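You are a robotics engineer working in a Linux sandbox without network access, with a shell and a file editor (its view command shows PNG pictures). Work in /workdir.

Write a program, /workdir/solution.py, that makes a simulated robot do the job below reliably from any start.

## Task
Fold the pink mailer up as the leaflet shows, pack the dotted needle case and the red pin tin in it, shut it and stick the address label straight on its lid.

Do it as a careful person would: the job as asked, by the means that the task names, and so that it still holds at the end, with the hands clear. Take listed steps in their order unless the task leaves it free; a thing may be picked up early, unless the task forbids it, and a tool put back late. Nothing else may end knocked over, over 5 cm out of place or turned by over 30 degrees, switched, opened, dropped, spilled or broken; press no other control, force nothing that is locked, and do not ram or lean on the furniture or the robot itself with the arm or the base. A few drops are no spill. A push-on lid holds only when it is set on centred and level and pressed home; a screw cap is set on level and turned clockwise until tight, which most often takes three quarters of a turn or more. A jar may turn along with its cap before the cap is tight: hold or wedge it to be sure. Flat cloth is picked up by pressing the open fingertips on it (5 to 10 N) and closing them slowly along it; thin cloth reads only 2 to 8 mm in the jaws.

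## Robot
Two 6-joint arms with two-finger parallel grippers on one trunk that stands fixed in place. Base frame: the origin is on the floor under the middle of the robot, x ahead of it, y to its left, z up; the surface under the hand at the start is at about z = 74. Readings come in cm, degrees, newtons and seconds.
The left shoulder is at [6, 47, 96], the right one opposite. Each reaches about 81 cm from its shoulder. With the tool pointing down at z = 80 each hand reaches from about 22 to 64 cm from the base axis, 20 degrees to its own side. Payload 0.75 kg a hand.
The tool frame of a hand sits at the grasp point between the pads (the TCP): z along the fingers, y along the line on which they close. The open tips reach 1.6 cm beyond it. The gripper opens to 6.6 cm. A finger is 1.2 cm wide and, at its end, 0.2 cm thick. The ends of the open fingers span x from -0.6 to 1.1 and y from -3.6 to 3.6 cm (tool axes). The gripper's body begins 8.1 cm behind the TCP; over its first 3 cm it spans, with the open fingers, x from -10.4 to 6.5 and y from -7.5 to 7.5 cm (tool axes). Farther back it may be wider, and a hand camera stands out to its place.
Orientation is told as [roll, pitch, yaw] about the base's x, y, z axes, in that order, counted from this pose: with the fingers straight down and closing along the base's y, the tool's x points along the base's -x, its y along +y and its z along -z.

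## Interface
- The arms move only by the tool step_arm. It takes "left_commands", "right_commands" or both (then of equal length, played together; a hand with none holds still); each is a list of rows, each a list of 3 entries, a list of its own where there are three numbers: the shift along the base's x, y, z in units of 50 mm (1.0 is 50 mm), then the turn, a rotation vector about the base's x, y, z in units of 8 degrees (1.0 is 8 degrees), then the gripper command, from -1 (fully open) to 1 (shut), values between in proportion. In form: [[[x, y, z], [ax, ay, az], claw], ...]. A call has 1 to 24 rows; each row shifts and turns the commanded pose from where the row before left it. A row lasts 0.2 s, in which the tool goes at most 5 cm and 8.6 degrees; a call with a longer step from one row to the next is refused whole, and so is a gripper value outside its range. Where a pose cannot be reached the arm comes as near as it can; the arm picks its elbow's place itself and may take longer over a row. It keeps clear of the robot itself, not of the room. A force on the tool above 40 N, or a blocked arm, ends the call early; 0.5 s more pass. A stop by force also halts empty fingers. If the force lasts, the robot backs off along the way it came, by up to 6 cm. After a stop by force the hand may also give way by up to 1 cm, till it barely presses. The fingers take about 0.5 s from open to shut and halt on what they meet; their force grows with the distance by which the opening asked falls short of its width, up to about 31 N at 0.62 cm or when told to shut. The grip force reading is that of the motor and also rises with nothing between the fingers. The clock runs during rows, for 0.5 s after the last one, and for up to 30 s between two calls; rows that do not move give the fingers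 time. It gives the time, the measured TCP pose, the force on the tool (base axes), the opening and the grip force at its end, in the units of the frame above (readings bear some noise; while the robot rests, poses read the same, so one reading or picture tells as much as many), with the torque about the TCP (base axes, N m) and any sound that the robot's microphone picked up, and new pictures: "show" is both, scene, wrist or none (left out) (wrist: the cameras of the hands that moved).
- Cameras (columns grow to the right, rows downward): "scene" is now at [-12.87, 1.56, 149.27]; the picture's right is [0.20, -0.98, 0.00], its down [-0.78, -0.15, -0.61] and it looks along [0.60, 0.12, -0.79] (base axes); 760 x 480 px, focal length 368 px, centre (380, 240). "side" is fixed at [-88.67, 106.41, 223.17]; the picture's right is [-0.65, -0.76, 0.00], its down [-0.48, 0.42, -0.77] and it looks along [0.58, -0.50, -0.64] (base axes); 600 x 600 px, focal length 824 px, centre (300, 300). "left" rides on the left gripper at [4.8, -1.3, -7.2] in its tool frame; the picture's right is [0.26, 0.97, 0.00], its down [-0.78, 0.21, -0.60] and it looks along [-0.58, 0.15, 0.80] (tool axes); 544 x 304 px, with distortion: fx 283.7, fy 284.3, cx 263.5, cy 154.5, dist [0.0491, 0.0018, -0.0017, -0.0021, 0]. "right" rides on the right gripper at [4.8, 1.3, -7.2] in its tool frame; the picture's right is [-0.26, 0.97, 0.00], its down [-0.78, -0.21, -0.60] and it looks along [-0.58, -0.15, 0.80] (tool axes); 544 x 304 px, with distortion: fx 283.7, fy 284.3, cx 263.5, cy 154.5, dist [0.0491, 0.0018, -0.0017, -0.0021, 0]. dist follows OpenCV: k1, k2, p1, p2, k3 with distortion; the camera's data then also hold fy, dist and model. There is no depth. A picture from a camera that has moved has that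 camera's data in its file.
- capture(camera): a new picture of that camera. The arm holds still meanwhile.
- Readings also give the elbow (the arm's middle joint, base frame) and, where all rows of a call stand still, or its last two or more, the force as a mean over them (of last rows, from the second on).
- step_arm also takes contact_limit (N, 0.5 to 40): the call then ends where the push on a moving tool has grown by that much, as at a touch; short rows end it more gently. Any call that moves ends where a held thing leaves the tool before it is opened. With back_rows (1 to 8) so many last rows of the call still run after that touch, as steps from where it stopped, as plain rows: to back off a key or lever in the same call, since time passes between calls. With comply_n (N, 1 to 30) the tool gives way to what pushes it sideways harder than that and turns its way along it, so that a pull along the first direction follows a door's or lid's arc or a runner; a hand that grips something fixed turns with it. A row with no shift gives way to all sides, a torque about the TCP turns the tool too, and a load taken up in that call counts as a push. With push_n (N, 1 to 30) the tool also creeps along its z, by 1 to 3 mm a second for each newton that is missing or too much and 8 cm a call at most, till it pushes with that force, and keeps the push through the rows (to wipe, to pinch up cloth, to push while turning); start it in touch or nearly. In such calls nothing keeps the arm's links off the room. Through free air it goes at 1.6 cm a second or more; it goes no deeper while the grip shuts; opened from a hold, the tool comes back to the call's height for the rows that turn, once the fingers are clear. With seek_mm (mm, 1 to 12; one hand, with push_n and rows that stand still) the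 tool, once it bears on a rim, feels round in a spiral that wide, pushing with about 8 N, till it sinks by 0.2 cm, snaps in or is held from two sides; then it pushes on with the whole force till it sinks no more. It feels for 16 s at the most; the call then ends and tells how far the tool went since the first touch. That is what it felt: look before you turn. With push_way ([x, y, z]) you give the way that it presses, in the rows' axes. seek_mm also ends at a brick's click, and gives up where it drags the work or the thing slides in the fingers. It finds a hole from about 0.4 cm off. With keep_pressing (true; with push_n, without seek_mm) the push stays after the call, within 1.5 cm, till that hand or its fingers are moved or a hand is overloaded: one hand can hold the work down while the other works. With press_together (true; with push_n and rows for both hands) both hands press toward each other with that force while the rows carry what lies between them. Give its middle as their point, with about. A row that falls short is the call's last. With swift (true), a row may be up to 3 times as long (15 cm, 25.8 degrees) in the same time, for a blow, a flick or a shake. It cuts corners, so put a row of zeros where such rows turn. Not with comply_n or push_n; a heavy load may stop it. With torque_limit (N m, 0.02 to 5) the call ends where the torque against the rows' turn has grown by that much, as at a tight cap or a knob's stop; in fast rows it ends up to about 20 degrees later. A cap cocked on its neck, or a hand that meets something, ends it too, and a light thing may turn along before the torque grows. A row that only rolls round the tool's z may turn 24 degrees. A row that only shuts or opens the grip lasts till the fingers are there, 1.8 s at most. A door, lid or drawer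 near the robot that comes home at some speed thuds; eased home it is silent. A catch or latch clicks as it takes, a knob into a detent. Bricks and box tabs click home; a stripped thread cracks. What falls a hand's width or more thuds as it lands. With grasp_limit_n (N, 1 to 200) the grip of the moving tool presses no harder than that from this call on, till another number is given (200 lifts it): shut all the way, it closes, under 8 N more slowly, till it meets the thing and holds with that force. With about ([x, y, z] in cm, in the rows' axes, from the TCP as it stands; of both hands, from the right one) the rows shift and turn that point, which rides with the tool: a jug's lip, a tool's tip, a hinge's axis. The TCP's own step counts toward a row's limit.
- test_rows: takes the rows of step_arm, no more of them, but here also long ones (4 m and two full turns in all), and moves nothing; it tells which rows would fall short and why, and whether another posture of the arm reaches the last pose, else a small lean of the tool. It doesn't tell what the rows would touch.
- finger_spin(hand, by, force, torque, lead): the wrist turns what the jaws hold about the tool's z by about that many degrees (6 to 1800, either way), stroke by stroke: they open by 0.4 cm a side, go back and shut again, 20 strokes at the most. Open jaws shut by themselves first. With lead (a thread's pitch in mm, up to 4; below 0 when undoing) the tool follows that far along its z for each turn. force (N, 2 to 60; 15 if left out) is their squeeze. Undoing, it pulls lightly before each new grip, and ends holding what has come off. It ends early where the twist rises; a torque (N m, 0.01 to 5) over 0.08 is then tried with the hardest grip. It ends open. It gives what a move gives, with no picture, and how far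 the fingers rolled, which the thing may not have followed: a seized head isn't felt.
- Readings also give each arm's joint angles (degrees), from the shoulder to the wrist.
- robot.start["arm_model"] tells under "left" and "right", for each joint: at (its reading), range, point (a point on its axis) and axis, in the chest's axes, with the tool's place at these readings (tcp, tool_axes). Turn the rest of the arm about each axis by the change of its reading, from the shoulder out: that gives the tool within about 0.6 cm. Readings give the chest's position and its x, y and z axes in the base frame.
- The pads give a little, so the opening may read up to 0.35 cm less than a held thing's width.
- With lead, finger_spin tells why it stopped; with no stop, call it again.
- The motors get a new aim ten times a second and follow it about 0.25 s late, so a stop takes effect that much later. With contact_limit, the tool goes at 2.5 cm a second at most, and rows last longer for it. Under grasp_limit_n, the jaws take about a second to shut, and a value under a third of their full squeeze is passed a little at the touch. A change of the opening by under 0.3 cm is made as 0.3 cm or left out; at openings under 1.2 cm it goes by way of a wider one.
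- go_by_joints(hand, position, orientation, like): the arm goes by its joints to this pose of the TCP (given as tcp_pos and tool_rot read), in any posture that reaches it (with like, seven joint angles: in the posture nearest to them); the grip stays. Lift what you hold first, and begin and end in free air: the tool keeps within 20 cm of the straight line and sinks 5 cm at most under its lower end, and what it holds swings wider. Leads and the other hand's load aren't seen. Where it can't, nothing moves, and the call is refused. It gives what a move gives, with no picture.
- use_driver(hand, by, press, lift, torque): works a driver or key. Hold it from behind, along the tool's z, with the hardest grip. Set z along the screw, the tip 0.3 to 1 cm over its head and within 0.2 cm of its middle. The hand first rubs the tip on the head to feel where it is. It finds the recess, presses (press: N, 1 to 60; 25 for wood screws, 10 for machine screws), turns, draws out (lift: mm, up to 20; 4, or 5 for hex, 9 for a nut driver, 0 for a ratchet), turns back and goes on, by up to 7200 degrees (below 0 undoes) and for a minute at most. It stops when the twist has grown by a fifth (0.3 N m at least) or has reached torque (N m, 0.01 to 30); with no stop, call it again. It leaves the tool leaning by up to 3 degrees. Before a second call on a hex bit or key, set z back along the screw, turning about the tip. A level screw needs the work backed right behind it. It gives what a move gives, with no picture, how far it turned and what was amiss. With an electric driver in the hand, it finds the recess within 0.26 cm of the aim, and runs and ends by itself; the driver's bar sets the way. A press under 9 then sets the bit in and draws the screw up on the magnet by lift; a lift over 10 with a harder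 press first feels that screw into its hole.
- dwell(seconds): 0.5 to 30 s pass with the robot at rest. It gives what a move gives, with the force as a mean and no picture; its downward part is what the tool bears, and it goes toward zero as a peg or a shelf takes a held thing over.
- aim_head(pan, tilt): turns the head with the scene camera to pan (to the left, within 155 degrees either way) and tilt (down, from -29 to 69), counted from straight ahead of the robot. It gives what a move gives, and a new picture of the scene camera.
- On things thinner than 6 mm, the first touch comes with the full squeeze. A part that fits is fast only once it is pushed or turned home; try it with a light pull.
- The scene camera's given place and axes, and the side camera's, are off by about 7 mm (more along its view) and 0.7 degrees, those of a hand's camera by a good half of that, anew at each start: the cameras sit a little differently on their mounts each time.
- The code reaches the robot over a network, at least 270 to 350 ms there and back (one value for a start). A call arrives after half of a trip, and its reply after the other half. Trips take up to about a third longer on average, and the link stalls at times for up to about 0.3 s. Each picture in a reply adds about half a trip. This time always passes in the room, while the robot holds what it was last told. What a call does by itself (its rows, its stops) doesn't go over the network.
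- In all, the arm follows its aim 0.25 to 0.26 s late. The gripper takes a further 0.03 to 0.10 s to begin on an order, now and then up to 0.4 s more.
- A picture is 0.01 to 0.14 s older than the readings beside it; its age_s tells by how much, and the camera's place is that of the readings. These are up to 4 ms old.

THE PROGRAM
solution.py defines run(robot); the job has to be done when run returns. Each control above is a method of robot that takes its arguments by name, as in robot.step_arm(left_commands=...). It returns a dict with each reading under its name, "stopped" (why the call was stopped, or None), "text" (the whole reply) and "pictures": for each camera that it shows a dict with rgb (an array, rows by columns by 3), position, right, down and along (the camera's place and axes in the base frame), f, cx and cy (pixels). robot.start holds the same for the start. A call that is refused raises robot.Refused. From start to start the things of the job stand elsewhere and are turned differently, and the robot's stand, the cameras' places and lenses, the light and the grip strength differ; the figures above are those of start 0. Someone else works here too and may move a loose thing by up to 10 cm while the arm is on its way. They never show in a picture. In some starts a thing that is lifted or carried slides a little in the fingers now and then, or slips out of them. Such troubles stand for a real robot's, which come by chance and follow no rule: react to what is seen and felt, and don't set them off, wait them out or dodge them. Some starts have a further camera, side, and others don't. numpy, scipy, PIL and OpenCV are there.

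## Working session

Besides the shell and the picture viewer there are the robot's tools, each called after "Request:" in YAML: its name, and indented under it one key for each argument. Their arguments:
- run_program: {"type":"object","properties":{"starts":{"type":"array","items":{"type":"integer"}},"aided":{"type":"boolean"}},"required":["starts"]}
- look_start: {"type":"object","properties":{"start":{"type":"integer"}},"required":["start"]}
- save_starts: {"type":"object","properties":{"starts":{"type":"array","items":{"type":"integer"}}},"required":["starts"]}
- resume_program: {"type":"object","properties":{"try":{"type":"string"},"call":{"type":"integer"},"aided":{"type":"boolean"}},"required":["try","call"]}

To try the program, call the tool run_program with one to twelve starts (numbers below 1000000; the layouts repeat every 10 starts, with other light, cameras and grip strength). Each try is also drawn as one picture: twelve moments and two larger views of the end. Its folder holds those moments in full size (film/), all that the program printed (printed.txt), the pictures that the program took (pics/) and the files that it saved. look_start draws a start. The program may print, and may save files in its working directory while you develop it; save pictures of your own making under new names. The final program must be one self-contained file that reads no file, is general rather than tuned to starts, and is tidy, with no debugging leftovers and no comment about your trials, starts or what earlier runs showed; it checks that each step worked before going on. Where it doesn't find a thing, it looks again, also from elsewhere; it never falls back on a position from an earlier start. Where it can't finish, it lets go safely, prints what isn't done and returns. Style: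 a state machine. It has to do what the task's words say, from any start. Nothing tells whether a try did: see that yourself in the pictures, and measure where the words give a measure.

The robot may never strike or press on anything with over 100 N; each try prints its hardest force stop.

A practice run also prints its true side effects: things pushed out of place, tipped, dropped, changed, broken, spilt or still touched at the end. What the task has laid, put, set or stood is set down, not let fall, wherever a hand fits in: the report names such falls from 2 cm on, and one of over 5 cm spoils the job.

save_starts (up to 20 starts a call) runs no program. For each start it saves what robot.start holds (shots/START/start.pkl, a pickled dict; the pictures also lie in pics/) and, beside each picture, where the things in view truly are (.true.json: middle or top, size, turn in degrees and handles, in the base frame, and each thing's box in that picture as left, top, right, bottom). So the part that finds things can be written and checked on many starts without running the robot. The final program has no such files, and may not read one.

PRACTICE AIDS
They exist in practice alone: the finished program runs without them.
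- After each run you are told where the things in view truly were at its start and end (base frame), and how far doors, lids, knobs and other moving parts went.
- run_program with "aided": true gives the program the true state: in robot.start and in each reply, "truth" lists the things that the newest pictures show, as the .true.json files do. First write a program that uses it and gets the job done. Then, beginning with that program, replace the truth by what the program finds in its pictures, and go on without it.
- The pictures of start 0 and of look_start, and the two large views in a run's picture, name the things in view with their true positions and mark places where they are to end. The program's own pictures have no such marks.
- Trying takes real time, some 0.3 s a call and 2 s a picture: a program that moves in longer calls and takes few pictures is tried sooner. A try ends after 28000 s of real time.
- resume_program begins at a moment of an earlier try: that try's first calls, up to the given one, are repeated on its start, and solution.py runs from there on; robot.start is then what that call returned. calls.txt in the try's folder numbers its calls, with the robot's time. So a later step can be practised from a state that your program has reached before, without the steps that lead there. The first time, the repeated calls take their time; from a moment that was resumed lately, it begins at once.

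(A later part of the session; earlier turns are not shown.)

```bash
cd /workdir; cat dev/base.py; cat dev/room.py; cat dev/geo.py
```

```text
# --------------------------------------------------------------------- job

class Lost(Exception):
    """The mailer cannot be made out from anywhere."""


def leaning(up, x):
    """Tool axes for a hand that stands along `up` from its fingertips."""
    return aim(-np.asarray(up, float), x)


def gaze(arm, target, R, distance):
    """Where the fingertips go for the hand camera to have the target between them."""
    return target - distance * R @ vec(-0.45, 0.13 * arm.side, 0.88)


class Base(Body):
    def __init__(self, robot):
        super().__init__(robot)
        self.belief = Belief()
        self.blocks = [(vec(-30, -70, 70), vec(18, 70, 83.3))]
        self.things, self.views = [], []

    @property
    def box(self):
        return self.belief.box

    def adopt(self, belief):
        self.belief = belief
        for arm in self.arms:
            arm.offset = belief.state[JOINT[arm.name]].copy()

    def report(self, *words):
        pass

    def view(self, name):
        """The newest picture of a camera, taken now if the last move gave none."""
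        picture = self.reply.get("pictures", {}).get(name)
        if picture is None:
            picture = self.robot.capture(camera=name)["pictures"][name]
        view = View(name, picture, {arm.name: arm for arm in self.arms}.get(name))
        view.correct(self.belief.state)
        return view

    def rest_pose(self, arm):
        return vec(27, 38 * arm.side, 97), leaning(Z, -X)

    def travel(self, poses, grip=None, **options):
        """Takes hands to {arm: (tip, R)} on straight lines and lets them settle."""
        paths = {arm: arm.swing_to(*pose) + [Way(rows=1)] for arm, pose in poses.items()}
        for ways in paths.values():
            ways[0].grip = grip
        self.move(paths, step=4.5, swing=8, **options)

    @property
    def level(self):
        """The height of the board."""
        return self.box.place[2] - SKIN

    def survey_pose(self, pan=0, tilt=52):
        """Draws the hands aside and turns the head to the board."""
        self.travel({arm: self.rest_pose(arm) for arm in self.arms}, OPEN)
        self.note(self.robot.aim_head(pan=pan, tilt=tilt))

    def survey(self):
        """Finds the mailer with the head."""
        for pan, tilt in ((0, 52), (12, 58), (-12, 46)):
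            self.survey_pose(pan, tilt)
            share = self.belief.search(self.view("scene"))
            self.report("head", round(share, 2), self.belief.state[POSE])
            if share > FITS:
                return True
        return False

    def calibrate(self):
        """Shows the mailer to both hand cameras in several postures, which tells the errors of arms and cameras."""
        place, shares = np.clip(self.box.place, (30, -7, 0), (41, 7, 200)), []
        for lean, x, out in ((vec(0, 0.5, 1), -X, 4), (vec(-0.1, 0.1, 1), Y, 13), (vec(0.1, 0.2, 1), X, 11),
                             (vec(0.35, 0.6, 1), Y, 6), (vec(-0.3, -0.1, 1), -X, 12)):
            poses = {}
            for arm in self.arms:
                mirror = vec(1, arm.side, 1)
                R = leaning(lean * mirror, x * mirror)
                tip = gaze(arm, place + (2, out * arm.side, 0), R, 14)
                poses[arm] = vec(tip[0], arm.side * max(arm.side * tip[1], 12 + arm.side * place[1]), max(tip[2], 86)), R
            self.travel(poses, show="wrist")
            shares.append([self.belief.observe([self.view(arm.name)], reach=60) for arm in self.arms])
            self.adopt(self.belief)
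        self.report("calibrate", np.array(shares).T.ravel())
        return (np.array(shares) > FITS).sum(0).min() >= 3

# --------------------------------------------------------------- clearance

def hull(tip, R, width=GAPE):
    """Points on a hand that stands at this pose."""
    points = [(x, side * (width / 2 + 0.2 * back), back) for side in (-1, 1) for back in range(0, 10, 2)
              for x in (-0.6 - 0.35 * back, 0.6 + 0.15 * back)]
    points += [(x, y, back) for x in (-3, 2.3) for y in np.linspace(-7.5, 7.5, 9) for back in (9.7, 12)]
    points += [(x, y, back) for y in (-2.3, 0, 2.3) for x, back in (
        (4, 8.3), (6.2, 8.3), (6.2, 10.3), (-6, 13), (-8.7, 11.5), (-10.6, 12.3), (-9.7, 14.5), (-6, 15.5))]
    points += [(x, y, back) for x in (-3, 3) for y in (-3, 3) for back in range(14, 27, 3)]
    return tip + (np.array(points) * (1, 1, -1)) @ R.T


def gap(points, others):
    return float(np.sqrt(((points[:, None] - others) ** 2).sum(-1).min()))


def ease(arm, tip, R):
    """Degrees by which a pose keeps the joints off their ends and the wrist off straight."""
    q, miss = arm.posture(tip, R)
    return float(min(np.abs(q[:, None] - arm.limits).min(), abs(q[4])) - 20 * miss)


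def clearance(points, blocks):
    """Least distance of these points from boxes given as (low corner, high corner)."""
    return min(float(np.linalg.norm(np.maximum(np.maximum(low - points, points - high), 0), axis=1).min())
               for low, high in blocks)


def crowding(cards, blocks, things):
    """How badly each set of points on the board runs into blocks and, less so, into loose things."""
    cost = sum(np.maximum(2 - np.maximum(low - cards, cards - high)[..., :2].max(-1).min(-1), 0) for low, high in blocks)
    for thing in things:
        cost = cost + 0.25 * np.maximum(thing.radius + 0.5 - np.linalg.norm(cards - thing.place, axis=-1).min(-1), 0)
    return cost
import copy
import re

import cv2
import numpy as np
from scipy import ndimage
from scipy.optimize import least_squares

HANDS = ("left", "right")
X, Y, Z = np.eye(3)
DOWN = np.diag([-1.0, 1.0, -1.0])       # tool axes at roll = pitch = yaw = 0
TIP = np.array([0.3, 0.0, 1.6])         # middle of the fingertips in the tool frame, cm
GAPE = 6.6                              # widest opening of the jaws, cm
OPEN, SHUT = -1.0, 1.0


# ---------------------------------------------------------------- geometry

def vec(*parts):
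    return np.array(parts, float)


def unit(v):
    return np.asarray(v, float) / np.linalg.norm(v)


def turn(rotvec):
    """Rotation matrix of a rotation vector in degrees."""
    return cv2.Rodrigues(np.radians(np.asarray(rotvec, float)))[0]


def rotvec(R):
    """Rotation vector, in degrees, of a rotation matrix."""
    w = vec(R[2, 1] - R[1, 2], R[0, 2] - R[2, 0], R[1, 0] - R[0, 1]) / 2
    s, c = np.linalg.norm(w), (np.trace(R) - 1) / 2
    if s < 1e-6:
        return np.degrees(w if c > 0 else cv2.Rodrigues(R)[0].ravel())
    return np.degrees(w / s * np.arctan2(s, c))


def from_rpy(rpy):
    return turn(Z * rpy[2]) @ turn(Y * rpy[1]) @ turn(X * rpy[0]) @ DOWN


def to_rpy(R):
    M = R @ DOWN.T
    return np.degrees([np.arctan2(M[2, 1], M[2, 2]), -np.arcsin(M[2, 0]), np.arctan2(M[1, 0], M[0, 0])])


def aim(z, x):
    """Tool axes with the fingers along z and the hand camera on the side of x."""
    z = unit(z)
    x = unit(x - z * (x @ z))
    return np.column_stack([x, np.cross(z, x), z])


def orthonormal(M):
    U, _, Vt = np.linalg.svd(np.asarray(M, float))
    return U @ Vt


def wrap(angle):
    return (angle + 180) % 360 - 180


def sin(angle):
    return np.sin(np.radians(angle))


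def cos(angle):
    return np.cos(np.radians(angle))


def jaws(width):
    """Gripper command for an opening in cm."""
    return float(np.clip(1 - 2 * width / GAPE, -1, 1))
```

```bash
cd /workdir; sed -n 1,250p dev/fold.py
```

```text
# ----------------------------------------------------------------- folding

SQUARE = -90                            # the mailer's yaw when its lid points away from the robot


def rest_angle(bend, held=False):
    """Where a crease comes to rest after it has been bent this far, and perhaps held there a while."""
    return (0.625 if held else 0.55) * max(bend - 8, 0)


def across(R, way):
    """The line on which the jaws close, pointing the same way as `way`."""
    return R[:, 1] * np.sign(R[:, 1] @ way)


def outward(box, name):
    """The way in which a flap points while the mailer lies flat."""
    return box.way(*PANELS[name][2], 0)


def free_edge(box, name, aside):
    """A point on the outer face of a flap's free edge, and the way in which the flap points."""
    _, _, out, outline = PANELS[name]
    u, v = np.multiply(out, np.dot(outline, out).max()) + aside * np.abs(out[::-1])
    return box.at(u, v, -SKIN, name), box.frames[name][0] @ vec(*out, 0)


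def stance(box, s, out, ahead, roll):
    """Tool axes for a hand that leans out to side s and towards the front; at roll 0 its camera is on the lid's side."""
    return leaning(box.way(s * np.tan(np.radians(out)), -np.tan(np.radians(ahead)), 1),
                   box.way(-s * sin(roll), cos(roll), 0))


def spring(box, name, rest, stiffness, radius):
    """The force with which a flap must be pushed at this distance from its crease."""
    angle = box.angle[name]
    return stiffness * max(angle - max(rest, rest_angle(angle)), 0) / radius * box.frames[name][0][:, 2]


def against(box, name, u, v, R):
    """Where the shut fingers go to touch a panel's outer face, their tip before the point (u, v)."""
    axes = box.frames[name][0]
    fingers = np.array([(x, y * (0.2 + 0.25 * back), -back) for back in np.arange(0, 6, 0.25) for y in (-1, 1)
                        for x in np.linspace(-0.6 - 0.42 * back, 0.6 + 0.15 * back, 7)]) @ R.T @ axes
    reach = max(z for x, y, z in fingers if inside_outline(PANELS[name][3], (u + x, v + y)))
    return box.at(u, v, -SKIN - reach, name)


def under_edge(box, name, aside, R, width, out, bite=1.4):
    """Where the hand is when the pad of its outer finger bears a raised flap."""
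    edge, way = free_edge(box, name, aside)
    pad = -R[:, 2]
    if way @ out < pad @ out:
        pad = way
    bite = min(bite, (edge[2] - box.place[2] - 0.25) / max(pad[2], 0.01)) if way @ out > 0 else bite
    return edge - bite * pad - across(R, out) * width / 2


class Folder(Base):
    def hand(self, s):
        """The arm on the side of the mailer where u has this sign."""
        return self.right if s > 0 else self.left

    def room(self, arm, tip, R, width=GAPE):
        """How freely a hand stands at a pose: 1 is enough."""
        return min(ease(arm, tip, R) / 5, 2 * clearance(hull(tip, R, width), self.blocks), 1.5)

    def look_pose(self, s):
        return self.box.at(17 * s, -1.5, 10.5), stance(self.box, s, 5, 4, -90)

    def look(self, *outcomes, shift=1.0, twist=4):
        """Draws both hands back and measures the mailer; each outcome is a guess, {crease: (angle, doubt)}."""
        for attempt in range(3):
            if attempt:
                self.belief.expect(outcomes[0] if outcomes else {})
                self.survey()
            self.travel({self.hand(s): self.look_pose(s) for s in (-1, 1)}, OPEN, show="wrist", grasp_limit_n=200)
            self.views, best, share = [self.view(arm.name) for arm in self.arms], None, 0.0
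            for outcome in outcomes or [{}]:
                trial = self.belief.copy()
                trial.expect(outcome)
                trial.loosen(shift, twist)
                found = trial.observe(self.views, (0, -9, 9), 70)
                self.report("  guess", round(found, 2))
                if found > share:
                    best, share = trial, found
                if share > 0.93:
                    break
            if share > FITS:
                self.adopt(best)
                self.report("look", round(share, 2))
                return
        raise Lost

    def shown(self, name):
        """Whether the last look has confirmed the edges of a panel."""
        for view in self.views:
            view.correct(self.belief.state)
        agree, count = self.belief.agreement(self.views, self.box, [NAMES.index(name)])
        self.report("  shown", name, agree, count)
        return agree >= max(0.45 * count, 5)

    def glance(self, arm):
        """Checks in a hand's picture that the mailer is still about where it was taken to be."""
        before = self.box
        self.belief.loosen(0.7, 2)
        share = self.belief.observe([self.view(arm.name)])
        self.adopt(self.belief)
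        self.report("  glance", round(share, 2), self.box.place - before.place, round(self.box.yaw - before.yaw, 1))
        return share > FITS and np.linalg.norm(self.box.place - before.place) < 2.5 and abs(self.box.yaw - before.yaw) < 6

    def approach(self, poses, grips, back=7):
        """Takes hands to {arm: (tip, R)}, the last stretch along their fingers."""
        paths = {arm: arm.swing_to(tip - back * R[:, 2], R) for arm, (tip, R) in poses.items()}
        longest = max(map(len, paths.values()))
        for arm, (tip, R) in poses.items():
            paths[arm][0].grip = grips[arm]
            paths[arm] += [Way()] * (longest - len(paths[arm])) + [Way(tip - 1.5 * R[:, 2], rows=3), Way(tip, rows=3)]
        self.move(paths, step=4.5, swing=8, grasp_limit_n=200)

    def press(self, arm, force=21):
        """Presses down with the fingertips where they stand, until the arm reads this force."""
        for _ in range(5):
            missing = force - arm.force[2]
            if missing < 3 and arm.push[2]:
                break
            self.go(arm, Way(push=arm.push - np.clip(0.75 * missing, 2, 13) * Z, rows=2), free=False, leading=0)
        self.report("   press", arm.push, arm.force)

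    def leave(self, *arms, back=8):
        """Draws hands back along their fingers."""
        self.move({arm: [Way(push=np.zeros(3), rows=2), Way(arm.aimed[0] - back * arm.aimed[1][:, 2])]
                          for arm in arms})

    def let_go(self, arm, width=3.0, back=7):
        self.insist(arm, Way(push=np.zeros(3)), Way(grip=jaws(width), rows=4))
        self.leave(arm, back=back)

    def free_spot(self, flap):
        """The place along a flap's free edge at which to take it: one where no loose thing is in a finger's way."""
        def space(aside):
            finger = self.box.at(flap[1] * (FLAP_U + 1.2), aside)
            return min([np.linalg.norm(finger - thing.place) - thing.radius for thing in self.things] + [2.5]) - 0.1 * abs(aside)

        if flap[0] == "inner":
            return max((0, -1.7, 1.7, -3.3, 3.3), key=space)
        return 3.2 if flap == "front" else 7.1

    def lift_plan(self, arm, name, aside):
        """The best upright stance and inward tilt for lifting a flat flap, after their score."""
        edge, out = free_edge(self.box, name, aside)[0], outward(self.box, name)
        along, options = np.cross(Z, out), []
        for slant in (0, 0.18, -0.18, 0.36, -0.36):
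            for camera in (along, -along):
                R = leaning(Z + slant * along, camera)
                first = self.room(arm, edge - 2.4 * out, turn(7 * along) @ R)
                for tilt in (42, 37, 32, 27):
                    tilted = turn(-tilt * along) @ R
                    free = min(first, self.room(arm, edge - 6.5 * out + 3 * across(tilted, out), tilted), 1)
                    options.append((4 * free + tilt / 42 - (3 if name == "front" else 1.2) * abs(slant)
                                    - 0.001 * np.linalg.norm(rotvec(R @ arm.aimed[1].T)), R, tilt))
                    if free >= min(first, 1):
                        break
        return max(options, key=lambda option: option[0])

    def lift_edge(self, arm, name, aside):
        """Clamps a flat flap between one fingertip at its edge and one pressed on the card, and tips it up."""
        _, upright, tilt = self.lift_plan(arm, name, aside)
        edge, out = free_edge(self.box, name, aside)[0], outward(self.box, name)
        along = np.cross(Z, out)
        self.report("  lift", name, tilt, round(upright[:, 2] @ along, 2))

        def posed(finger, side, lean, width, **more):
            R = turn(lean * along) @ upright
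            return Way(finger - side * across(R, out) * width / 2, R, **more)

        start = posed(edge + 0.6 * out + 5 * Z, 1, 5.5, GAPE)
        self.travel({arm: (start.tip, start.R)}, OPEN, show="wrist")
        if not self.glance(arm):
            return False
        edge = free_edge(self.box, name, aside)[0]
        start = posed(edge + 0.6 * out + 0.6 * Z, 1, 5.5, GAPE)
        self.go(arm, Way(start.tip + 1.5 * Z, rows=2), Way(start.tip, rows=3), grasp_limit_n=200)
        self.go(arm, Way(rows=5), Way(start.tip - 1.3 * out, rows=10), Way(rows=1), free=False,
                push_n=3, push_way=[0, 0, -1])
        tip, R = arm.pose()
        finger = edge - 0.7 * out + (tip + across(R, out) * GAPE / 2 - edge)[2] * Z
        self.belief.state[POSE[:2]] -= 0.9 * out[:2]
        arm.goal = arm.solve(posed(finger, 1, 5.5, GAPE).tip, start.R, arm.goal)[0]
        arm.told = arm.goal + arm.lead
        steps = [(3.4, GAPE), (2.4, 6.28), (1.3, 5.96)] if name == "front" else [(3.9, GAPE), (2.9, 6.28), (1.9, 5.96), (0.9, 5.64)]
        self.go(arm, posed(finger, 1, *steps[0], push=-10 * Z - 3 * out, rows=4), free=False, leading=0)
        self.press(arm, 24)
        push = arm.push
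        self.go(arm, *[posed(finger + 0.115 * max(2.4 - lean, 0) * Z - (GAPE - width) / 4 * out, 1, lean, width,
                             grip=jaws(width), push=push, rows=4) for lean, width in steps[1:]], free=False, leading=0)
        self.grip(arm, SHUT, 6)
        clamped, (tip, R) = arm.width, arm.aimed
        anchor = tip - across(R, out) * clamped / 2
        for leans in (np.linspace(steps[-1][0], -16, 7), np.linspace(-16, -tilt, 7)):
            self.go(arm, *[posed(anchor, -1, lean, clamped - 0.6 * sin(lean) ** 2, push=push, rows=2)
                           for lean in leans[1:]], free=False)
            self.report("   tilt", round(leans[-1]), round(clamped, 2), arm.width, arm.force)
            held = arm.width > clamped - 1.0
            if not held:
                break
        tip, R = arm.aimed
        self.insist(arm, Way(push=0.6 * push), Way(tip + 0.2 * across(R, out), grip=jaws(arm.width + 0.45), rows=2),
                    Way(anchor + across(R, out) * GAPE / 2 + 0.3 * Z, grip=OPEN, rows=2),
                    Way(tip + out + 3.5 * Z, turn(0.4 * tilt * along) @ R))
        self.belief.expect({name: (rest_angle((1.35 if "ear" in name[0] else 1.0) * tilt) if held else 4, 6)})
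        return held

    def route(self, goal):
        """Poses, (place, yaw), through which the mailer slides to a place, its lid away from the robot, clear of things."""
        box, twist = self.box, wrap(SQUARE - self.box.yaw)
        card, stops = box.local(box.edges()[0][::3]), [(box.place, box.yaw)]
        blocks = self.blocks + [(vec(goal[0] + 28, -70, 70), vec(120, 70, 100))]
        shifts = np.array([(x, y, 0) for x in np.arange(-6, 6.1, 0.5) for y in np.arange(-10, 10.1, 0.5)])
        for k in np.linspace(0, 1, max(int(abs(twist) / 12), 3) + 1):
            yaw, places = box.yaw + k * twist, box.place + k * (goal - box.place) + shifts
            cost = (crowding(places[:, None] + card @ turn(Z * yaw).T, blocks, self.things)
                    + 0.004 * (shifts ** 2).sum(1) + 0.004 * ((places - stops[-1][0]) ** 2).sum(1))
            stops.append((places[cost.argmin()], yaw))
        return stops[1:-1] + [(goal, box.yaw + twist)]

    def carried(self, tip, R, stop):
        """Where a hand that holds the mailer is once the mailer has come to (place, yaw)."""
        Q = turn(Z * (stop[1] - self.box.yaw))
        return stop[0] + Q @ (tip - self.box.place), Q @ R

    def reached(self, arm, tip, R, stops):
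        """The first stops of a route, as far as a hand that holds the mailer at this pose can follow it."""
        q = arm.posture(tip, R)[0]
        for k, stop in enumerate(stops):
            pose = self.carried(tip, R, stop)
            q, miss = arm.solve(*pose, q)
            if miss > 0.1 or np.abs(q[:, None] - arm.limits).min() < 2 or clearance(hull(*pose, 1), self.blocks) < 1:
                return stops[:k]
        return stops

    def take_plan(self, arm, name, aside, stops):
        """The best stance for taking a raised flap, and how much of a route the hand can follow in it."""
        edge, out = free_edge(self.box, name, aside)[0], outward(self.box, name)
        tip, along, options = edge - 2.4 * out + 2 * Z, np.cross(out, Z), []
        for slant in (0, 0.15, -0.15, 0.3, -0.3):
            for camera in (-along, along):
                R = leaning(Z + 0.2 * out + slant * along, camera)
                part = self.reached(arm, tip - 2 * out, R, stops)
```

```bash
cd /workdir; sed -n 250,490p dev/fold.py
```

```text
                part = self.reached(arm, tip - 2 * out, R, stops)
                options.append((min(self.room(arm, tip, R), 1) + len(part) / len(stops) - abs(slant)
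                                - 0.001 * np.linalg.norm(rotvec(R @ arm.aimed[1].T)), R, part))
        return max(options, key=lambda option: option[0])[1:]

    def hold_plan(self, arm, name, aside, R):
        """Where the other hand holds the mailer down while this one takes a flap."""
        box, holder, options = self.box, self.other(arm), []
        edge, out = free_edge(box, name, aside)[0], outward(box, name)
        body = np.vstack([hull(edge - 2.4 * out - 5 * R[:, 2], R), hull(edge - 2.4 * out, R), hull(edge - 4.4 * out + 2 * Z, R, 1)])
        spots = [(0, 9), (0, 16), (5, 16), (-5, 16)] if name == "front" else [
            (-name[1] * u, v) for u, v in ((5, aside), (7, aside), (7, aside / 2), (5, 0), (7, -3), (1, aside))]
        for rank, (u, v) in enumerate(spots):
            for lean in (-out, holder.side * Y, unit(holder.side * Y - 1.01 * out)):
                for camera in (out, np.cross(out, Z), np.cross(Z, out)):
                    tip, axes = box.at(u, v, SKIN), leaning(Z + 0.47 * lean, camera)
                    apart = gap(body, np.vstack([hull(tip, axes, 0), hull(tip - 7 * axes[:, 2], axes, 0)]))
                    options.append((min(apart, 4) + 3 * min(self.room(holder, tip, axes, 0), 1) - 0.08 * rank, (tip, axes)))
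        return max(options, key=lambda option: option[0])[1]

    def take_flap(self, arm, name, aside, R):
        """Takes a raised flap between the jaws, turning it nearly upright."""
        box, holder, out, ways = self.box, self.other(arm), outward(self.box, name), []
        for k, width in zip(np.linspace(0, 1, 6), (4.5, 4.5, 3.5, 2.5, 1.7, 1.2)):
            angle = box.angle[name] + k * (76 - box.angle[name])
            bent = box.bent({name: angle - 36 * k, ("rim", name[1]): 12 * k, ("outer", name[1]): 24 * k}
                            if name[0] == "inner" else {name: angle})
            ways.append(Way(under_edge(bent, name, aside, R, width, out, 2.2) - 0.15 * out, R, jaws(width), rows=3))
        start = ways[0].tip + 1.1 * out
        self.travel({arm: (start - 5 * R[:, 2], R)}, jaws(4.5))
        self.approach({arm: (start, R), holder: self.hold_plan(arm, name, aside, R)}, {arm: jaws(4.5), holder: SHUT}, 5)
        self.press(holder)
        self.go(arm, *ways, free=False)
        self.grip(arm, SHUT)
        self.leave(holder, back=7)
        self.travel({holder: (holder.aimed[0] + vec(0, 8 * holder.side, 3), holder.aimed[1])})
        self.travel({holder: self.rest_pose(holder)})
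        self.report("  take", arm.width)
        return 0.1 < arm.width < 0.7

    def drag(self, arm, stops):
        """Slides the mailer, held by one hand, through these (place, yaw)."""
        tip, R = arm.aimed
        ways = [Way(*self.carried(tip + 0.4 * Z, R, stop)) for stop in stops]
        self.belief.loosen(2, 8)
        self.go(arm, Way(tip + 0.4 * Z, rows=2), *ways, Way(ways[-1].tip - 0.4 * Z, rows=3), step=1.2, swing=4, holding=True)
        self.belief.state[POSE] = *stops[-1][0], wrap(stops[-1][1])

    def bend_front(self, target):
        """Pushes the raised front wall over, so far that it springs back to upright."""
        box, arm, holder, ways = self.box, self.right, self.left, []
        rest = box.angle["front"]
        for angle in np.linspace(rest, target, 14):
            bent = box.bent({"front": angle})
            R = stance(box, 1, 8, np.interp(angle, (25, 110), (7, 25)), -90)
            width = np.interp(angle, (60, 130), (GAPE, 4.5))
            ways.append(Way(under_edge(bent, "front", 2.6, R, width, -box.v), R, jaws(width),
                            spring(bent, "front", rest, 0.67, 4.6) * (0.7, 0.7, 1) + 1.5 * box.v * (angle < 70)
                            - 0.4 * max(angle - 142, 0) * Z, rows=2))
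        hold = box.at(-4.5, 3.2, SKIN), stance(box, -1, 33, -8, 90)
        self.approach({arm: (ways[0].tip - 1.0 * box.v, ways[0].R), holder: hold}, {arm: ways[0].grip, holder: SHUT}, 6)
        self.press(holder, 25)
        for part in (ways[:8], ways[8:] + [Way(rows=24)]):
            self.go(arm, *part, free=False)
            self.report("   front", box.local(arm.tip) - box.local(arm.aimed[0]), arm.force)
        back = [way for way in ways[::-1] if way.tip @ box.v > under_edge(box.bent({"front": 84}), "front", 2.6, way.R, 6, -box.v) @ box.v]
        self.go(arm, *[Way(way.tip, way.R, way.grip) for way in back[1::2] + back[-1:]], Way(back[-1].tip - 0.5 * box.v + 5 * Z))
        self.leave(holder)

    @staticmethod
    def ear_pinch(box):
        """The pose in which the fingers lie along the left back ear, slanted towards the lid."""
        R = box.frames["back ear", -1][0]
        return box.at(-9.9, 8.0, 0, ("back ear", -1)), leaning(R @ vec(-cos(36), sin(36), 0), R[:, 1])

    def bend_back(self, target):
        """Pinches the left back ear and rolls the back wall over the base, which the board holds flat."""
        box, arm, ear, ways = self.box, self.left, ("back ear", -1), []
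        for angle in np.linspace(max(box.angle["back"], 14), target, 15):
            bent = box.bent({"back": angle, ear: np.interp(angle, (14, 90, 160), (42, 0, -30)),
                             "lid": min(0, 1.7 * (152 - angle))})
            ways.append(Way(*self.ear_pinch(bent), push=-np.interp(angle, (60, 150), (0, 9)) * Z, rows=2))
        self.approach({arm: (ways[0].tip, ways[0].R)}, {arm: jaws(3.2)}, 5)
        self.grip(arm, SHUT)
        self.report("  pinch", arm.width)
        if not 0.1 < arm.width < 0.7:
            self.leave(arm)
            return
        for part in (ways[1:8], ways[8:] + [Way(rows=24)]):
            self.go(arm, *part, holding=True)
            self.report("   roll", arm.tip - arm.aimed[0], rotvec(arm.pose()[1] @ arm.aimed[1].T), arm.force, arm.width)
        self.go(arm, *ways[-2:6:-1])
        self.grip(arm, jaws(3.5))
        self.leave(arm, back=6)

    def hold_base(self, s):
        """Where the other hand holds the base down while side s is folded."""
        box = self.box
        return box.at(-3.8 * s, 0.3, SKIN), stance(box, -s, 13, 11, 0)

    def ear_ways(self, ear, target):
        """A fingertip's path round an ear's hinge, from behind the ear to the target angle."""
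        box, (kind, s), ways = self.box, ear, []
        t, rest, wall = (1 if kind == "back ear" else -1), box.angle[ear], PANELS[ear][0]
        stances = np.array(((40, -24, -100), (44, 0, -118), (44, 14, -162)) if t > 0 else
                           ((34, -10, -55), (42, -8, -80), (42, -9, -105)))
        for angle in np.linspace(-26 if t > 0 else -46, target, 15):
            bent = box.bent({ear: angle, wall: box.angle[wall] + np.interp(angle, (80, 140), (0, 7))})
            R = stance(box, s, *[np.interp(angle, (0, 75, 150), column) for column in stances.T])
            radius = np.interp(angle, (30, 85, 135), (3.9, 3.2, 4.0))
            height = np.interp(angle, (10, 85, 150), (1.3, 1.8, 1.1))
            ways.append(Way(against(bent, ear, (EAR_U + radius) * s, (HALF_V + height) * t, R), R,
                            push=0.7 * spring(bent, ear, rest, 0.2, radius) * (1 - (angle > 90) * abs(box.v)), rows=2))
            ways[-1].angle = angle
        return ways

    def bend_ears(self, s, ears):
        """Pushes ears of one side far into the box, so that they spring back to square."""
        arm, holder = self.hand(s), self.hand(-s)
        for k, ear in enumerate(ears):
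            target = 152 if ear[0] == "back ear" else 147
            ways = self.ear_ways(ear, target)
            poses = {arm: (ways[0].tip, ways[0].R), **({} if k else {holder: self.hold_base(s)})}
            self.approach(poses, {arm: SHUT, holder: SHUT}, 8)
            if not k:
                self.press(holder)
            for part in (ways[1:11], ways[11:] + [Way(rows=16)]):
                self.go(arm, *part, free=False)
                self.report("   ear", self.box.local(arm.tip) - self.box.local(arm.aimed[0]), arm.force)
            back = [Way(way.tip, way.R) for way in ways[-2::-1] if way.angle > 70]
            self.go(arm, *back, Way(back[-1].tip - 7 * back[-1].R[:, 2]))
            self.belief.expect({ear: (rest_angle(target, True), 10)})
        self.leave(holder, back=9)

    def raise_side(self, s):
        """Pushes a side flap up from the board until it stands by itself."""
        box, arm, holder, flap, out, ways = self.box, self.hand(s), self.hand(-s), ("inner", s), s * self.box.u, []
        aside = self.free_spot(flap)
        for k in np.linspace(0, 1, 10):
            bent = box.bent({("outer", s): box.angle["outer", s] * (1 - k) + 88 * k ** 1.2,
                             ("rim", s): box.angle["rim", s] * (1 - k) + 14 * k, flap: box.angle[flap] * (1 - k) + 28 * k})
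            R = stance(box, s, np.interp(k, (0.05, 0.45), (8, 26)), 4, 180)
            width = np.interp(k, (0.4, 1), (GAPE, 4.5))
            ways.append(Way(under_edge(bent, flap, np.interp(k, (0.2, 0.6), (aside, 0)), R, width, out, 1.6 + k), R, jaws(width),
                            (1 + k) * bent.frames[flap][0][:, 2] - out * (1 - k), rows=2))
        self.approach({arm: (ways[0].tip + 0.8 * out, ways[0].R), holder: self.hold_base(s)}, {arm: OPEN, holder: SHUT}, 8)
        self.press(holder)
        for part in (ways[:4], ways[4:]):
            self.go(arm, *part, free=False)
            self.report("   raise", box.local(arm.tip) - box.local(arm.aimed[0]), arm.force)
        self.go(arm, *[Way(way.tip, way.R, way.grip) for way in ways[-2:4:-1]], Way(ways[5].tip + 0.5 * out + 6 * Z))
        self.leave(holder, back=9)

    def square_wall(self, wall, s):
        """Pinches an ear of a sagging wall and holds the wall upright by it until the crease has set."""
        box, arm, ear, ways = self.box, self.hand(s), (wall + " ear", s), []
        t, lean = (1, 26) if wall == "back" else (-1, -12)
        for angle in np.linspace(box.angle[wall], 92, 3):
            bent = box.bent({wall: angle})
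            R = bent.frames[ear][0]
            ways.append(Way(bent.at(s * (EAR_U + 3.1), t * (HALF_V + 2.9), 0, ear),
                            leaning(R @ vec(s * sin(lean), t * cos(lean), 0), -s * t * R[:, 0]), push=-1.5 * len(ways) * Z, rows=3))
        self.approach({arm: (ways[0].tip, ways[0].R)}, {arm: jaws(2.6)}, 5)
        self.grip(arm, SHUT)
        if 0.1 < arm.width < 0.7:
            self.go(arm, *ways[1:], Way(rows=18), free=False)
            self.belief.expect({wall: (84, 4)})
        self.report("   wall held", arm.width, box.local(arm.tip) - box.local(arm.aimed[0]), arm.force)
        self.let_go(arm, 2.6, 6)

    def press_rim(self, s):
        """Stands a side wall up and bears on its rim with one fingertip, the other one backing the wall.

        That creases the rim, which is too narrow to give before the inner wall does; or it clicks the tab home.
        """
        box, arm, holder, out = self.box, self.hand(s), self.hand(-s), s * self.box.u

        def posed(inward, height, lean, roll=-73, push=None, rows=3):
            R = stance(box, s, lean, 21, roll)
            return Way(box.at(s * (HALF_U - inward), 2.2, height) - across(R, box.v) * GAPE / 2, R, OPEN, push, rows)

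        ways = [posed(-9.6, 5.6, 3), posed(-5.2, 5.9, 8), posed(-2.3, 6.6, 11, push=-out), posed(-0.7, 6.9, 13, push=-2 * out),
                posed(0.35, 6.8, 14, push=-2 * out), posed(0.35, 6.3, 14, -72, -2 * out - 4 * Z)]
        self.approach({arm: (ways[0].tip, ways[0].R), holder: self.hold_base(s)}, {arm: OPEN, holder: SHUT}, 8)
        self.press(holder)
        self.go(arm, *ways[1:], free=False)
        self.report("   on rim", box.local(arm.tip) - box.local(arm.aimed[0]), arm.force)
        self.press(arm, 14)
        self.go(arm, posed(0.55, 6.1, 12, -70, arm.push - 6 * out - 7 * Z, 5), Way(rows=3), free=False)
        self.report("   broken", box.local(arm.tip) - box.local(arm.aimed[0]), arm.force)
        self.leave(holder, back=9)
        self.travel({holder: self.look_pose(-s)}, OPEN)
        self.go(arm, posed(0.65, 5.75, -2, -65, arm.push + 6 * out, 8), free=False)
        self.press(arm, 28)
        self.go(arm, Way(rows=14), free=False)
        self.report("   creased", box.local(arm.tip) - box.local(arm.aimed[0]), arm.force)
        self.insist(arm, Way(push=np.zeros(3), rows=2), posed(0.2, 6.9, 3, -67), posed(-2.5, 7.2, 5, -70), posed(-6, 8.5, 5))

    def roll_ways(self, s):
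        """The path on which one finger rolls a curled side flap over the ears while the other stands its wall up."""
        box, out, ways = self.box, s * self.box.u, []
        corner = box.at(s * (HALF_U + SKIN), 0, 5.6)
        for inward, height, lean, force in ((-4.8, 6.3, 33, 0), (0, 6.4, 33, 1), (3.6, 6.4, 33, 1), (3.5, 4.9, 27, 2), (3.4, 3.6, 18, 2),
                                            (3.15, 2.5, 6, 1), (2.95, 1.7, -8, 1)):
            R, finger = stance(box, s, lean, np.interp(lean, (5, 25), (28, 6)), 180), box.at(s * (HALF_U - inward), 0, height)
            width = max((corner - finger) @ out / cos(lean), (corner - finger) @ across(R, out)) if inward > 0 else 4.5
            ways.append(Way(finger + across(R, out) * width / 2, R, jaws(width), -force * (Z + out * (lean > 20)), rows=5))
        return ways

    def latch(self, arm, way, out):
        """Squeezes a rolled side shut and strokes it down, which sets its tab into the slot."""
        clicks, width = self.clicks, GAPE * (1 - way.grip) / 2
        self.go(arm, way, *[Way(way.tip + across(way.R, out) * (width - narrower) / 2, way.R, jaws(narrower), -2 * Z, rows=3)
                            for narrower in np.linspace(width, 1.6, 4)[1:]], free=False, grasp_limit_n=9)
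        self.grip(arm, SHUT, 9)
        self.report("   squeezed", arm.width)
        for limit, force in ((7, 13), (6, 17), (9, 21)):
            if self.clicks == clicks and arm.width < 1.3:
                self.go(arm, Way(rows=3), Way(push=-force * Z, rows=5), Way(rows=6), free=False, grasp_limit_n=limit)
                self.report("   pressed", limit, self.box.local(arm.tip), arm.width, arm.force)

    def roll_side(self, s):
        """Rolls a side flap with a creased rim over the ears and into its slot."""
        arm, holder, ways = self.hand(s), self.hand(-s), self.roll_ways(s)
        self.approach({arm: (ways[0].tip, ways[0].R), holder: self.hold_base(s)}, {arm: ways[0].grip, holder: SHUT}, 8)
        self.press(holder)
        for part in (ways[1:3], ways[3:5]):
            self.go(arm, *part, free=False)
            self.report("   over", self.box.local(arm.tip) - self.box.local(arm.aimed[0]), arm.force, arm.width)
        self.leave(holder, back=9)
        self.travel({holder: self.look_pose(-s)}, OPEN)
        self.go(arm, *ways[5:], free=False)
        self.report("   over", self.box.local(arm.tip) - self.box.local(arm.aimed[0]), arm.force, arm.width)
        self.latch(arm, ways[-1], s * self.box.u)
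        self.let_go(arm, GAPE, 8)
        self.report("   left")
```

```bash
cd /workdir; cat dev/lid.py; cat dev/model.py
```

```text
# ----------------------------------------------------------------- the lid

class Closer(Folder):
    def hold_side(self, s):
        """Takes the finished side wall s between the jaws and bears on it."""
        box, arm = self.box, self.hand(s)
        self.approach({arm: (box.at(7.96 * s, -0.8, 3.3), stance(box, s, 0, 30, 0))}, {arm: jaws(3)}, 6)
        self.grip(arm, SHUT)
        self.go(arm, Way(push=-6 * Z, rows=2), free=False, leading=0)
        self.report("   side held", arm.width, arm.force)
        return 0.7 < arm.width < 1.3

    def bend_wing(self, s, target):
        """Pinches a wing of the upright lid from above and turns it far inwards."""
        box, arm, wing, ways = self.box, self.hand(s), ("wing", s), []
        rest = box.angle[wing]
        for angle in np.linspace(rest, target, 12):
            bent = box.bent({wing: angle})
            R = bent.frames[wing][0]
            ways.append(Way(bent.at(s * (WING_U + 2.9), 16.7, 0, wing),
                            leaning(R @ vec(s * sin(25), cos(25), 0), s * R[:, 0]), rows=2))
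            ways[-1].angle = angle
        self.approach({arm: (ways[0].tip, ways[0].R)}, {arm: jaws(3)}, 6)
        self.grip(arm, SHUT)
        self.report("   wing", arm.width)
        if 0.1 < arm.width < 0.7:
            for part in (ways[1:7], ways[7:] + [Way(rows=14)]):
                self.go(arm, *part, free=False, holding=True)
                self.report("   wing", box.local(arm.tip) - box.local(arm.aimed[0]), arm.force, arm.width)
            self.go(arm, *[way for way in ways[-2::-1] if way.angle > rest_angle(target, True) - 5], free=False)
            self.belief.expect({wing: (rest_angle(target, True), 8)})
        self.let_go(arm)

    def bend_tuck(self, s, target):
        """Pinches the tuck and tips it forwards while the lid leans back."""
        box, arm = self.box, self.hand(s)
        lid, tuck = box.angle["lid"], box.angle["tuck"]

        def pinch(lid, tuck, **more):
            bent = box.bent({"lid": lid, "tuck": tuck})
            R = bent.frames["tuck"][0]
            return Way(bent.at(2.5 * s, 21.9, 0, "tuck"), leaning(R @ vec(s * sin(15), cos(15), 0), s * R[:, 0]), **more)

        first = min(tuck, 60 - lid)
        ways = [pinch(lid * (1 - k) - 40 * k, first + k * (target - first), rows=2) for k in np.linspace(0, 1, 12)]
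        self.approach({arm: (pinch(lid, tuck).tip, ways[0].R)}, {arm: jaws(3 + 0.1 * (tuck - first))}, 6 - 0.06 * (tuck - first))
        self.grip(arm, SHUT)
        self.report("   tuck", arm.width)
        if 0.1 < arm.width < 0.7:
            for part in (ways[1:7], ways[7:] + [Way(rows=14)]):
                self.go(arm, *part, free=False, holding=True)
                self.report("   tuck", box.local(arm.tip) - box.local(arm.aimed[0]), arm.force, arm.width)
            self.go(arm, pinch(-10, rest_angle(target, True), rows=8), free=False)
            self.belief.expect({"tuck": (rest_angle(target, True), 8), "lid": (-12, 8)})
        self.let_go(arm)

    def squeeze_ways(self, s, target):
        """The path on which one finger folds a wing against the lid while the other backs the lid."""
        box, wing, ways = self.box, ("wing", s), []
        rest, R, back = box.angle[wing], stance(box, s, 50, box.angle["lid"], 90), -box.frames["lid"][0][:, 2]
        for angle in np.linspace(rest - 20, target, 12):
            bent = box.bent({wing: angle})
            finger = bent.at(s * (WING_U + 3.1), 16.4, -SKIN - 0.45 * max(sin(angle), 0) ** 2, wing)
            width = (box.at(0, 16.4, -SKIN - np.interp(angle, (90, 115), (0.7, 0)), "lid") - finger) @ back
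            push = 0.6 * spring(bent, wing, rest, 0.27, 3.1)
            ways.append(Way(finger + across(R, back) * width / 2, R, jaws(width), push - back * (push @ back), rows=2))
        return ways

    def squeeze_wings(self, target):
        box = self.box
        paths = {self.hand(s): self.squeeze_ways(s, target) for s in (-1, 1)}
        self.approach({arm: (ways[0].tip, ways[0].R) for arm, ways in paths.items()}, {arm: ways[0].grip for arm, ways in paths.items()}, 4)
        for part in (slice(1, 7), slice(7, 10), slice(10, None)):
            self.move({arm: ways[part] for arm, ways in paths.items()}, free=False)
            self.report("   wings", *[box.local(arm.tip) - box.local(arm.aimed[0]) for arm in paths], self.left.width, self.right.width)
        self.move({arm: [Way(rows=5)] + [Way(way.tip, way.R, way.grip, rows=2) for way in ways[-2:1:-1]] for arm, ways in paths.items()})
        self.leave(*paths, back=5)
        self.belief.expect({("wing", s): (rest_angle(target, True), 10) for s in (-1, 1)})

    def hold_rim(self, s):
        """Where a hand bears on the finished side wall s, clear of the lid."""
        return self.box.at(8.1 * s, -2, 5.8), stance(self.box, s, 33, 8, 180)

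    def shut_ways(self, s):
        """The path on which one finger steers the tuck behind the front wall while the other lowers the lid."""
        box, ways = self.box, []
        lid, tuck = box.angle["lid"], box.angle["tuck"]
        for lowered, folded, reach in (
                (lid - 7, tuck - 7, 3.2), (lid, tuck, 3.2), (max(lid, 15), tuck + 3, 3.2), (max(lid, 30), tuck + 8, 3.2),
                (max(lid, 43), tuck + 20, 3.2), (48, 86, 3.2), (50, 102, 3.2), (51, 117, 3.2), (58, 117, 3.2), (65, 116, 2.9), (71, 113, 2.5)):
            bent = box.bent({"lid": lowered, "tuck": folded})
            front, back = bent.at(2.5 * s, 20.5 + reach, -SKIN - 0.05, "tuck"), bent.at(2.5 * s, 17.9, -SKIN - 0.05, "lid")
            R = stance(box, s, 12, max(lowered + folded / 2 - 90, 8), -90)
            width, push = np.linalg.norm(front - back), spring(bent, "tuck", tuck, 0.3, reach)
            push = push + spring(bent, "lid", lid, 0.55, 7.3) * (folded > 90) - bent.frames["lid"][0][:, 2] * (
                np.linalg.norm(push) * (reach + LID * cos(folded)) / 7.3 * (folded > 90))
            ways.append(Way(front + across(R, box.v) * width / 2, R, jaws(width), 0.7 * push, rows=3))
        for angle, lean in ((73, 15), (75, -3), (82, -8), (90, -8)):
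            bent, R = box.bent({"lid": angle, "tuck": 180 - angle}), stance(box, s, 8, lean, -90)
            ways.append(Way(bent.at(2.5 * s, 17.9, -SKIN, "lid") - across(R, box.v) * 2.1, R, jaws(4.2), -2 * Z, rows=3))
        return ways

    def steer(self, arm, ways, extra):
        """Runs ways against a spring with an extra push; gives the extra push that brings the hand to the last of them."""
        self.go(arm, *[Way(way.tip, way.R, way.grip, way.push + extra, way.rows) for way in ways], free=False)
        for _ in range(2):
            miss = arm.aimed[0] - arm.tip
            self.report("   steer", -miss @ self.box.R, arm.push, arm.force, arm.width)
            if np.linalg.norm(miss) < 0.3:
                break
            self.go(arm, Way(push=arm.push + 0.8 * arm.stiffness() @ miss, rows=3), free=False)
        return arm.push - ways[-1].push

    def shut_lid(self, s):
        """Steers lid and tuck into the box and presses the lid home."""
        box, arm, holder, ways = self.box, self.hand(s), self.hand(-s), self.shut_ways(s)
        self.approach({holder: self.hold_rim(-s), arm: (ways[0].tip, ways[0].R)}, {holder: SHUT, arm: ways[0].grip}, 6)
        self.press(holder, 20)
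        extra = np.zeros(3)
        for part in (ways[1:6], ways[6:8], ways[8:9], ways[9:11]):
            extra = self.steer(arm, part, extra)
        for part in (ways[11:13], ways[13:]):
            self.go(arm, *part, free=False)
            self.report("   lid", box.local(arm.tip) - box.local(arm.aimed[0]), arm.force, arm.width)
        self.press(arm, 10)
        self.go(arm, Way(rows=18), free=False)
        self.report("   down", box.local(arm.tip), arm.force)
        self.leave(arm, holder)
        self.report("   left")
        self.belief.expect({("wing", 1): (90, 1), ("wing", -1): (90, 1)})

# ------------------------------------------------------------------ mailer
# Card coordinates, cm: u along the base's long side, v towards the lid.

SKIN = 0.14                             # half the card's thickness
HALF_U, HALF_V = 8.3, 5.15              # the base, from its middle to the creases
WALL, EAR_U, EAR, LID, TUCK = 5.46, 7.95, 4.72, 9.88, 4.82
RIM_U, INNER_U, FLAP_U, WING_U, WING = 13.85, 14.52, 19.69, 7.25, 4.49


def blank_panels():
    """name: (parent, a point of the crease, the way out from it, outline)."""
    def whole(half):
        return half + [(-u, v) for u, v in half[::-1]]

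    def strip(u0, v0, u1, v1):
        return [(u0, -v0), (u1, -v1), (u1, v1), (u0, v0)]

    panels = {
        "base": (None, (0, 0), (0, 1), whole([(8.3, -5.15), (8.3, 5.15)])),
        "front": ("base", (0, -5.15), (0, -1), whole([(7.95, -5.15), (7.95, -10.6), (1.15, -10.6), (0.6, -9.65)])),
        "back": ("base", (0, 5.15), (0, 1), whole([(7.95, 5.15), (7.95, 10.62)])),
        "lid": ("back", (0, 10.62), (0, 1), whole([(7.25, 10.62), (7.25, 20.5)])),
        "tuck": ("lid", (0, 20.5), (0, 1), whole([(6.72, 20.5), (6.7, 23.58), (6.03, 24.75), (4.9, 25.32)])),
    }
    ear = [(7.95, 5.42), (12.67, 5.42), (12.68, 8.8), (10.17, 10.27), (7.95, 10.4)]
    wing = [(7.25, 10.75), (9.03, 11.47), (10.52, 13.04), (11.73, 15.0), (11.74, 18.27), (7.25, 19.85)]
    for s in (1, -1):
        for kind, parent, u, outline in (
                ("outer", "base", HALF_U, strip(HALF_U, 5.3, RIM_U, 5.3)),
                ("rim", ("outer", s), RIM_U, strip(RIM_U, 4.9, INNER_U, 4.87)),
                ("inner", ("rim", s), INNER_U, strip(INNER_U, 4.87, FLAP_U, 4.58)),
                ("front ear", "front", EAR_U, [(u, -v) for u, v in ear]),
                ("back ear", "back", EAR_U, ear),
                ("wing", "lid", WING_U, wing)):
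            panels[kind, s] = (parent, (s * u, 0), (s, 0), [(s * a, b) for a, b in outline])
    return panels


PANELS = blank_panels()
NAMES = list(PANELS)
CREASES = NAMES[1:]


def inside_outline(outline, point):
    return cv2.pointPolygonTest(np.float32(outline), (float(point[0]), float(point[1])), False) > 0


def edge_samples():
    """Points along all panel edges: panel, place, outward normal, and if it is a cut."""
    rows = []
    for k, name in enumerate(NAMES):
        outline = np.array(PANELS[name][3], float)
        kin = [p[3] for other, p in PANELS.items() if name == p[0] or other == PANELS[name][0]]
        for a, b in zip(outline, np.roll(outline, -1, axis=0)):
            length = np.linalg.norm(b - a)
            normal = vec(b[1] - a[1], a[0] - b[0]) / length
            normal *= -1 if inside_outline(outline, (a + b) / 2 + 0.05 * normal) else 1
            for along in np.linspace(0.3, length - 0.3, int(length / 0.45)) if length > 1 else ():
                point = a + (b - a) * along / length
                rows.append((k, *point, 0, *normal, 0, not any(inside_outline(o, point + 0.05 * normal) for o in kin)))
    rows = np.array(rows, float)
    return rows[:, 0].astype(int), rows[:, 1:4], rows[:, 4:7], rows[:, 7] > 0


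def panel_chart():
    """Which panel lies at each point of the flat blank, 20 cells to the cm."""
    chart = np.full((760, 840), -1, np.int16)
    for k, name in enumerate(NAMES):
        cv2.fillPoly(chart, [np.round((np.array(PANELS[name][3]) + (21, 12)) * 20).astype(np.int32)], k)
    return chart


EDGE_PANEL, EDGE_POINT, EDGE_NORMAL, EDGE_CUT = edge_samples()
CHART = panel_chart()
RIMS = {name: np.concatenate([np.linspace((*a, 0), (*b, 0), 5) for a, b in zip(outline, outline[1:] + outline[:1])])
        for name, (_, _, _, outline) in PANELS.items()}


class Mailer:
    """The mailer in one shape: place and yaw of its base, and its crease angles."""

    def __init__(self, place, yaw, angles):
        self.place, self.yaw, self.angle = np.array(place, float), float(yaw), dict(zip(CREASES, angles))
        self.R = turn(Z * yaw)
        self.u, self.v = self.R[:, 0], self.R[:, 1]
        self.frames, self.hinges, self.chains = {"base": (self.R, self.place)}, {}, {"base": []}
        for name in CREASES:
            parent, point, out, _ = PANELS[name]
            (R, t), point, axis = self.frames[parent], vec(*point, 0), np.cross(vec(*out, 0), Z)
            Q = turn(axis * self.angle[name])
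            self.frames[name] = R @ Q, t + R @ (point - Q @ point)
            self.hinges[name] = R @ point + t, R @ axis
            self.chains[name] = self.chains[parent] + [name]

    def bent(self, angles):
        return Mailer(self.place, self.yaw, [angles.get(name, self.angle[name]) for name in CREASES])

    def at(self, u, v, z=0.0, panel="base"):
        """Where a point given in card coordinates is."""
        R, t = self.frames[panel]
        return R @ vec(u, v, z) + t

    def way(self, u, v, z):
        """A direction given in the base's axes."""
        return self.R @ vec(u, v, z)

    def local(self, point):
        return (point - self.place) @ self.R

    def edges(self):
        """Edge samples in the room: place, outward normal, normal of the face."""
        R = np.array([self.frames[name][0] for name in NAMES])[EDGE_PANEL]
        t = np.array([self.frames[name][1] for name in NAMES])[EDGE_PANEL]
        return np.einsum("nij,nj->ni", R, EDGE_POINT) + t, np.einsum("nij,nj->ni", R, EDGE_NORMAL), R[:, :, 2]

    def cast(self, origin, rays):
        """How far along each ray the first panel lies (inf for none), and which it is."""
        depth, panel = np.full(rays.shape[:-1], np.inf), np.full(rays.shape[:-1], -1)
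        for k, name in enumerate(NAMES):
            R, t = self.frames[name]
            start, way = (origin - t) @ R, rays @ R
            far = (np.copysign(SKIN, start[2]) - start[2]) / np.where(np.abs(way[..., 2]) < 1e-6, 1e-6, way[..., 2])
            column = np.clip((start[0] + far * way[..., 0] + 21) * 20 + 0.5, 0, 839).astype(int)
            row = np.clip((start[1] + far * way[..., 1] + 12) * 20 + 0.5, 0, 759).astype(int)
            hit = (CHART[row, column] == k) & (far > 0) & (far < depth)
            depth[hit], panel[hit] = far[hit], k
        return depth, panel
```

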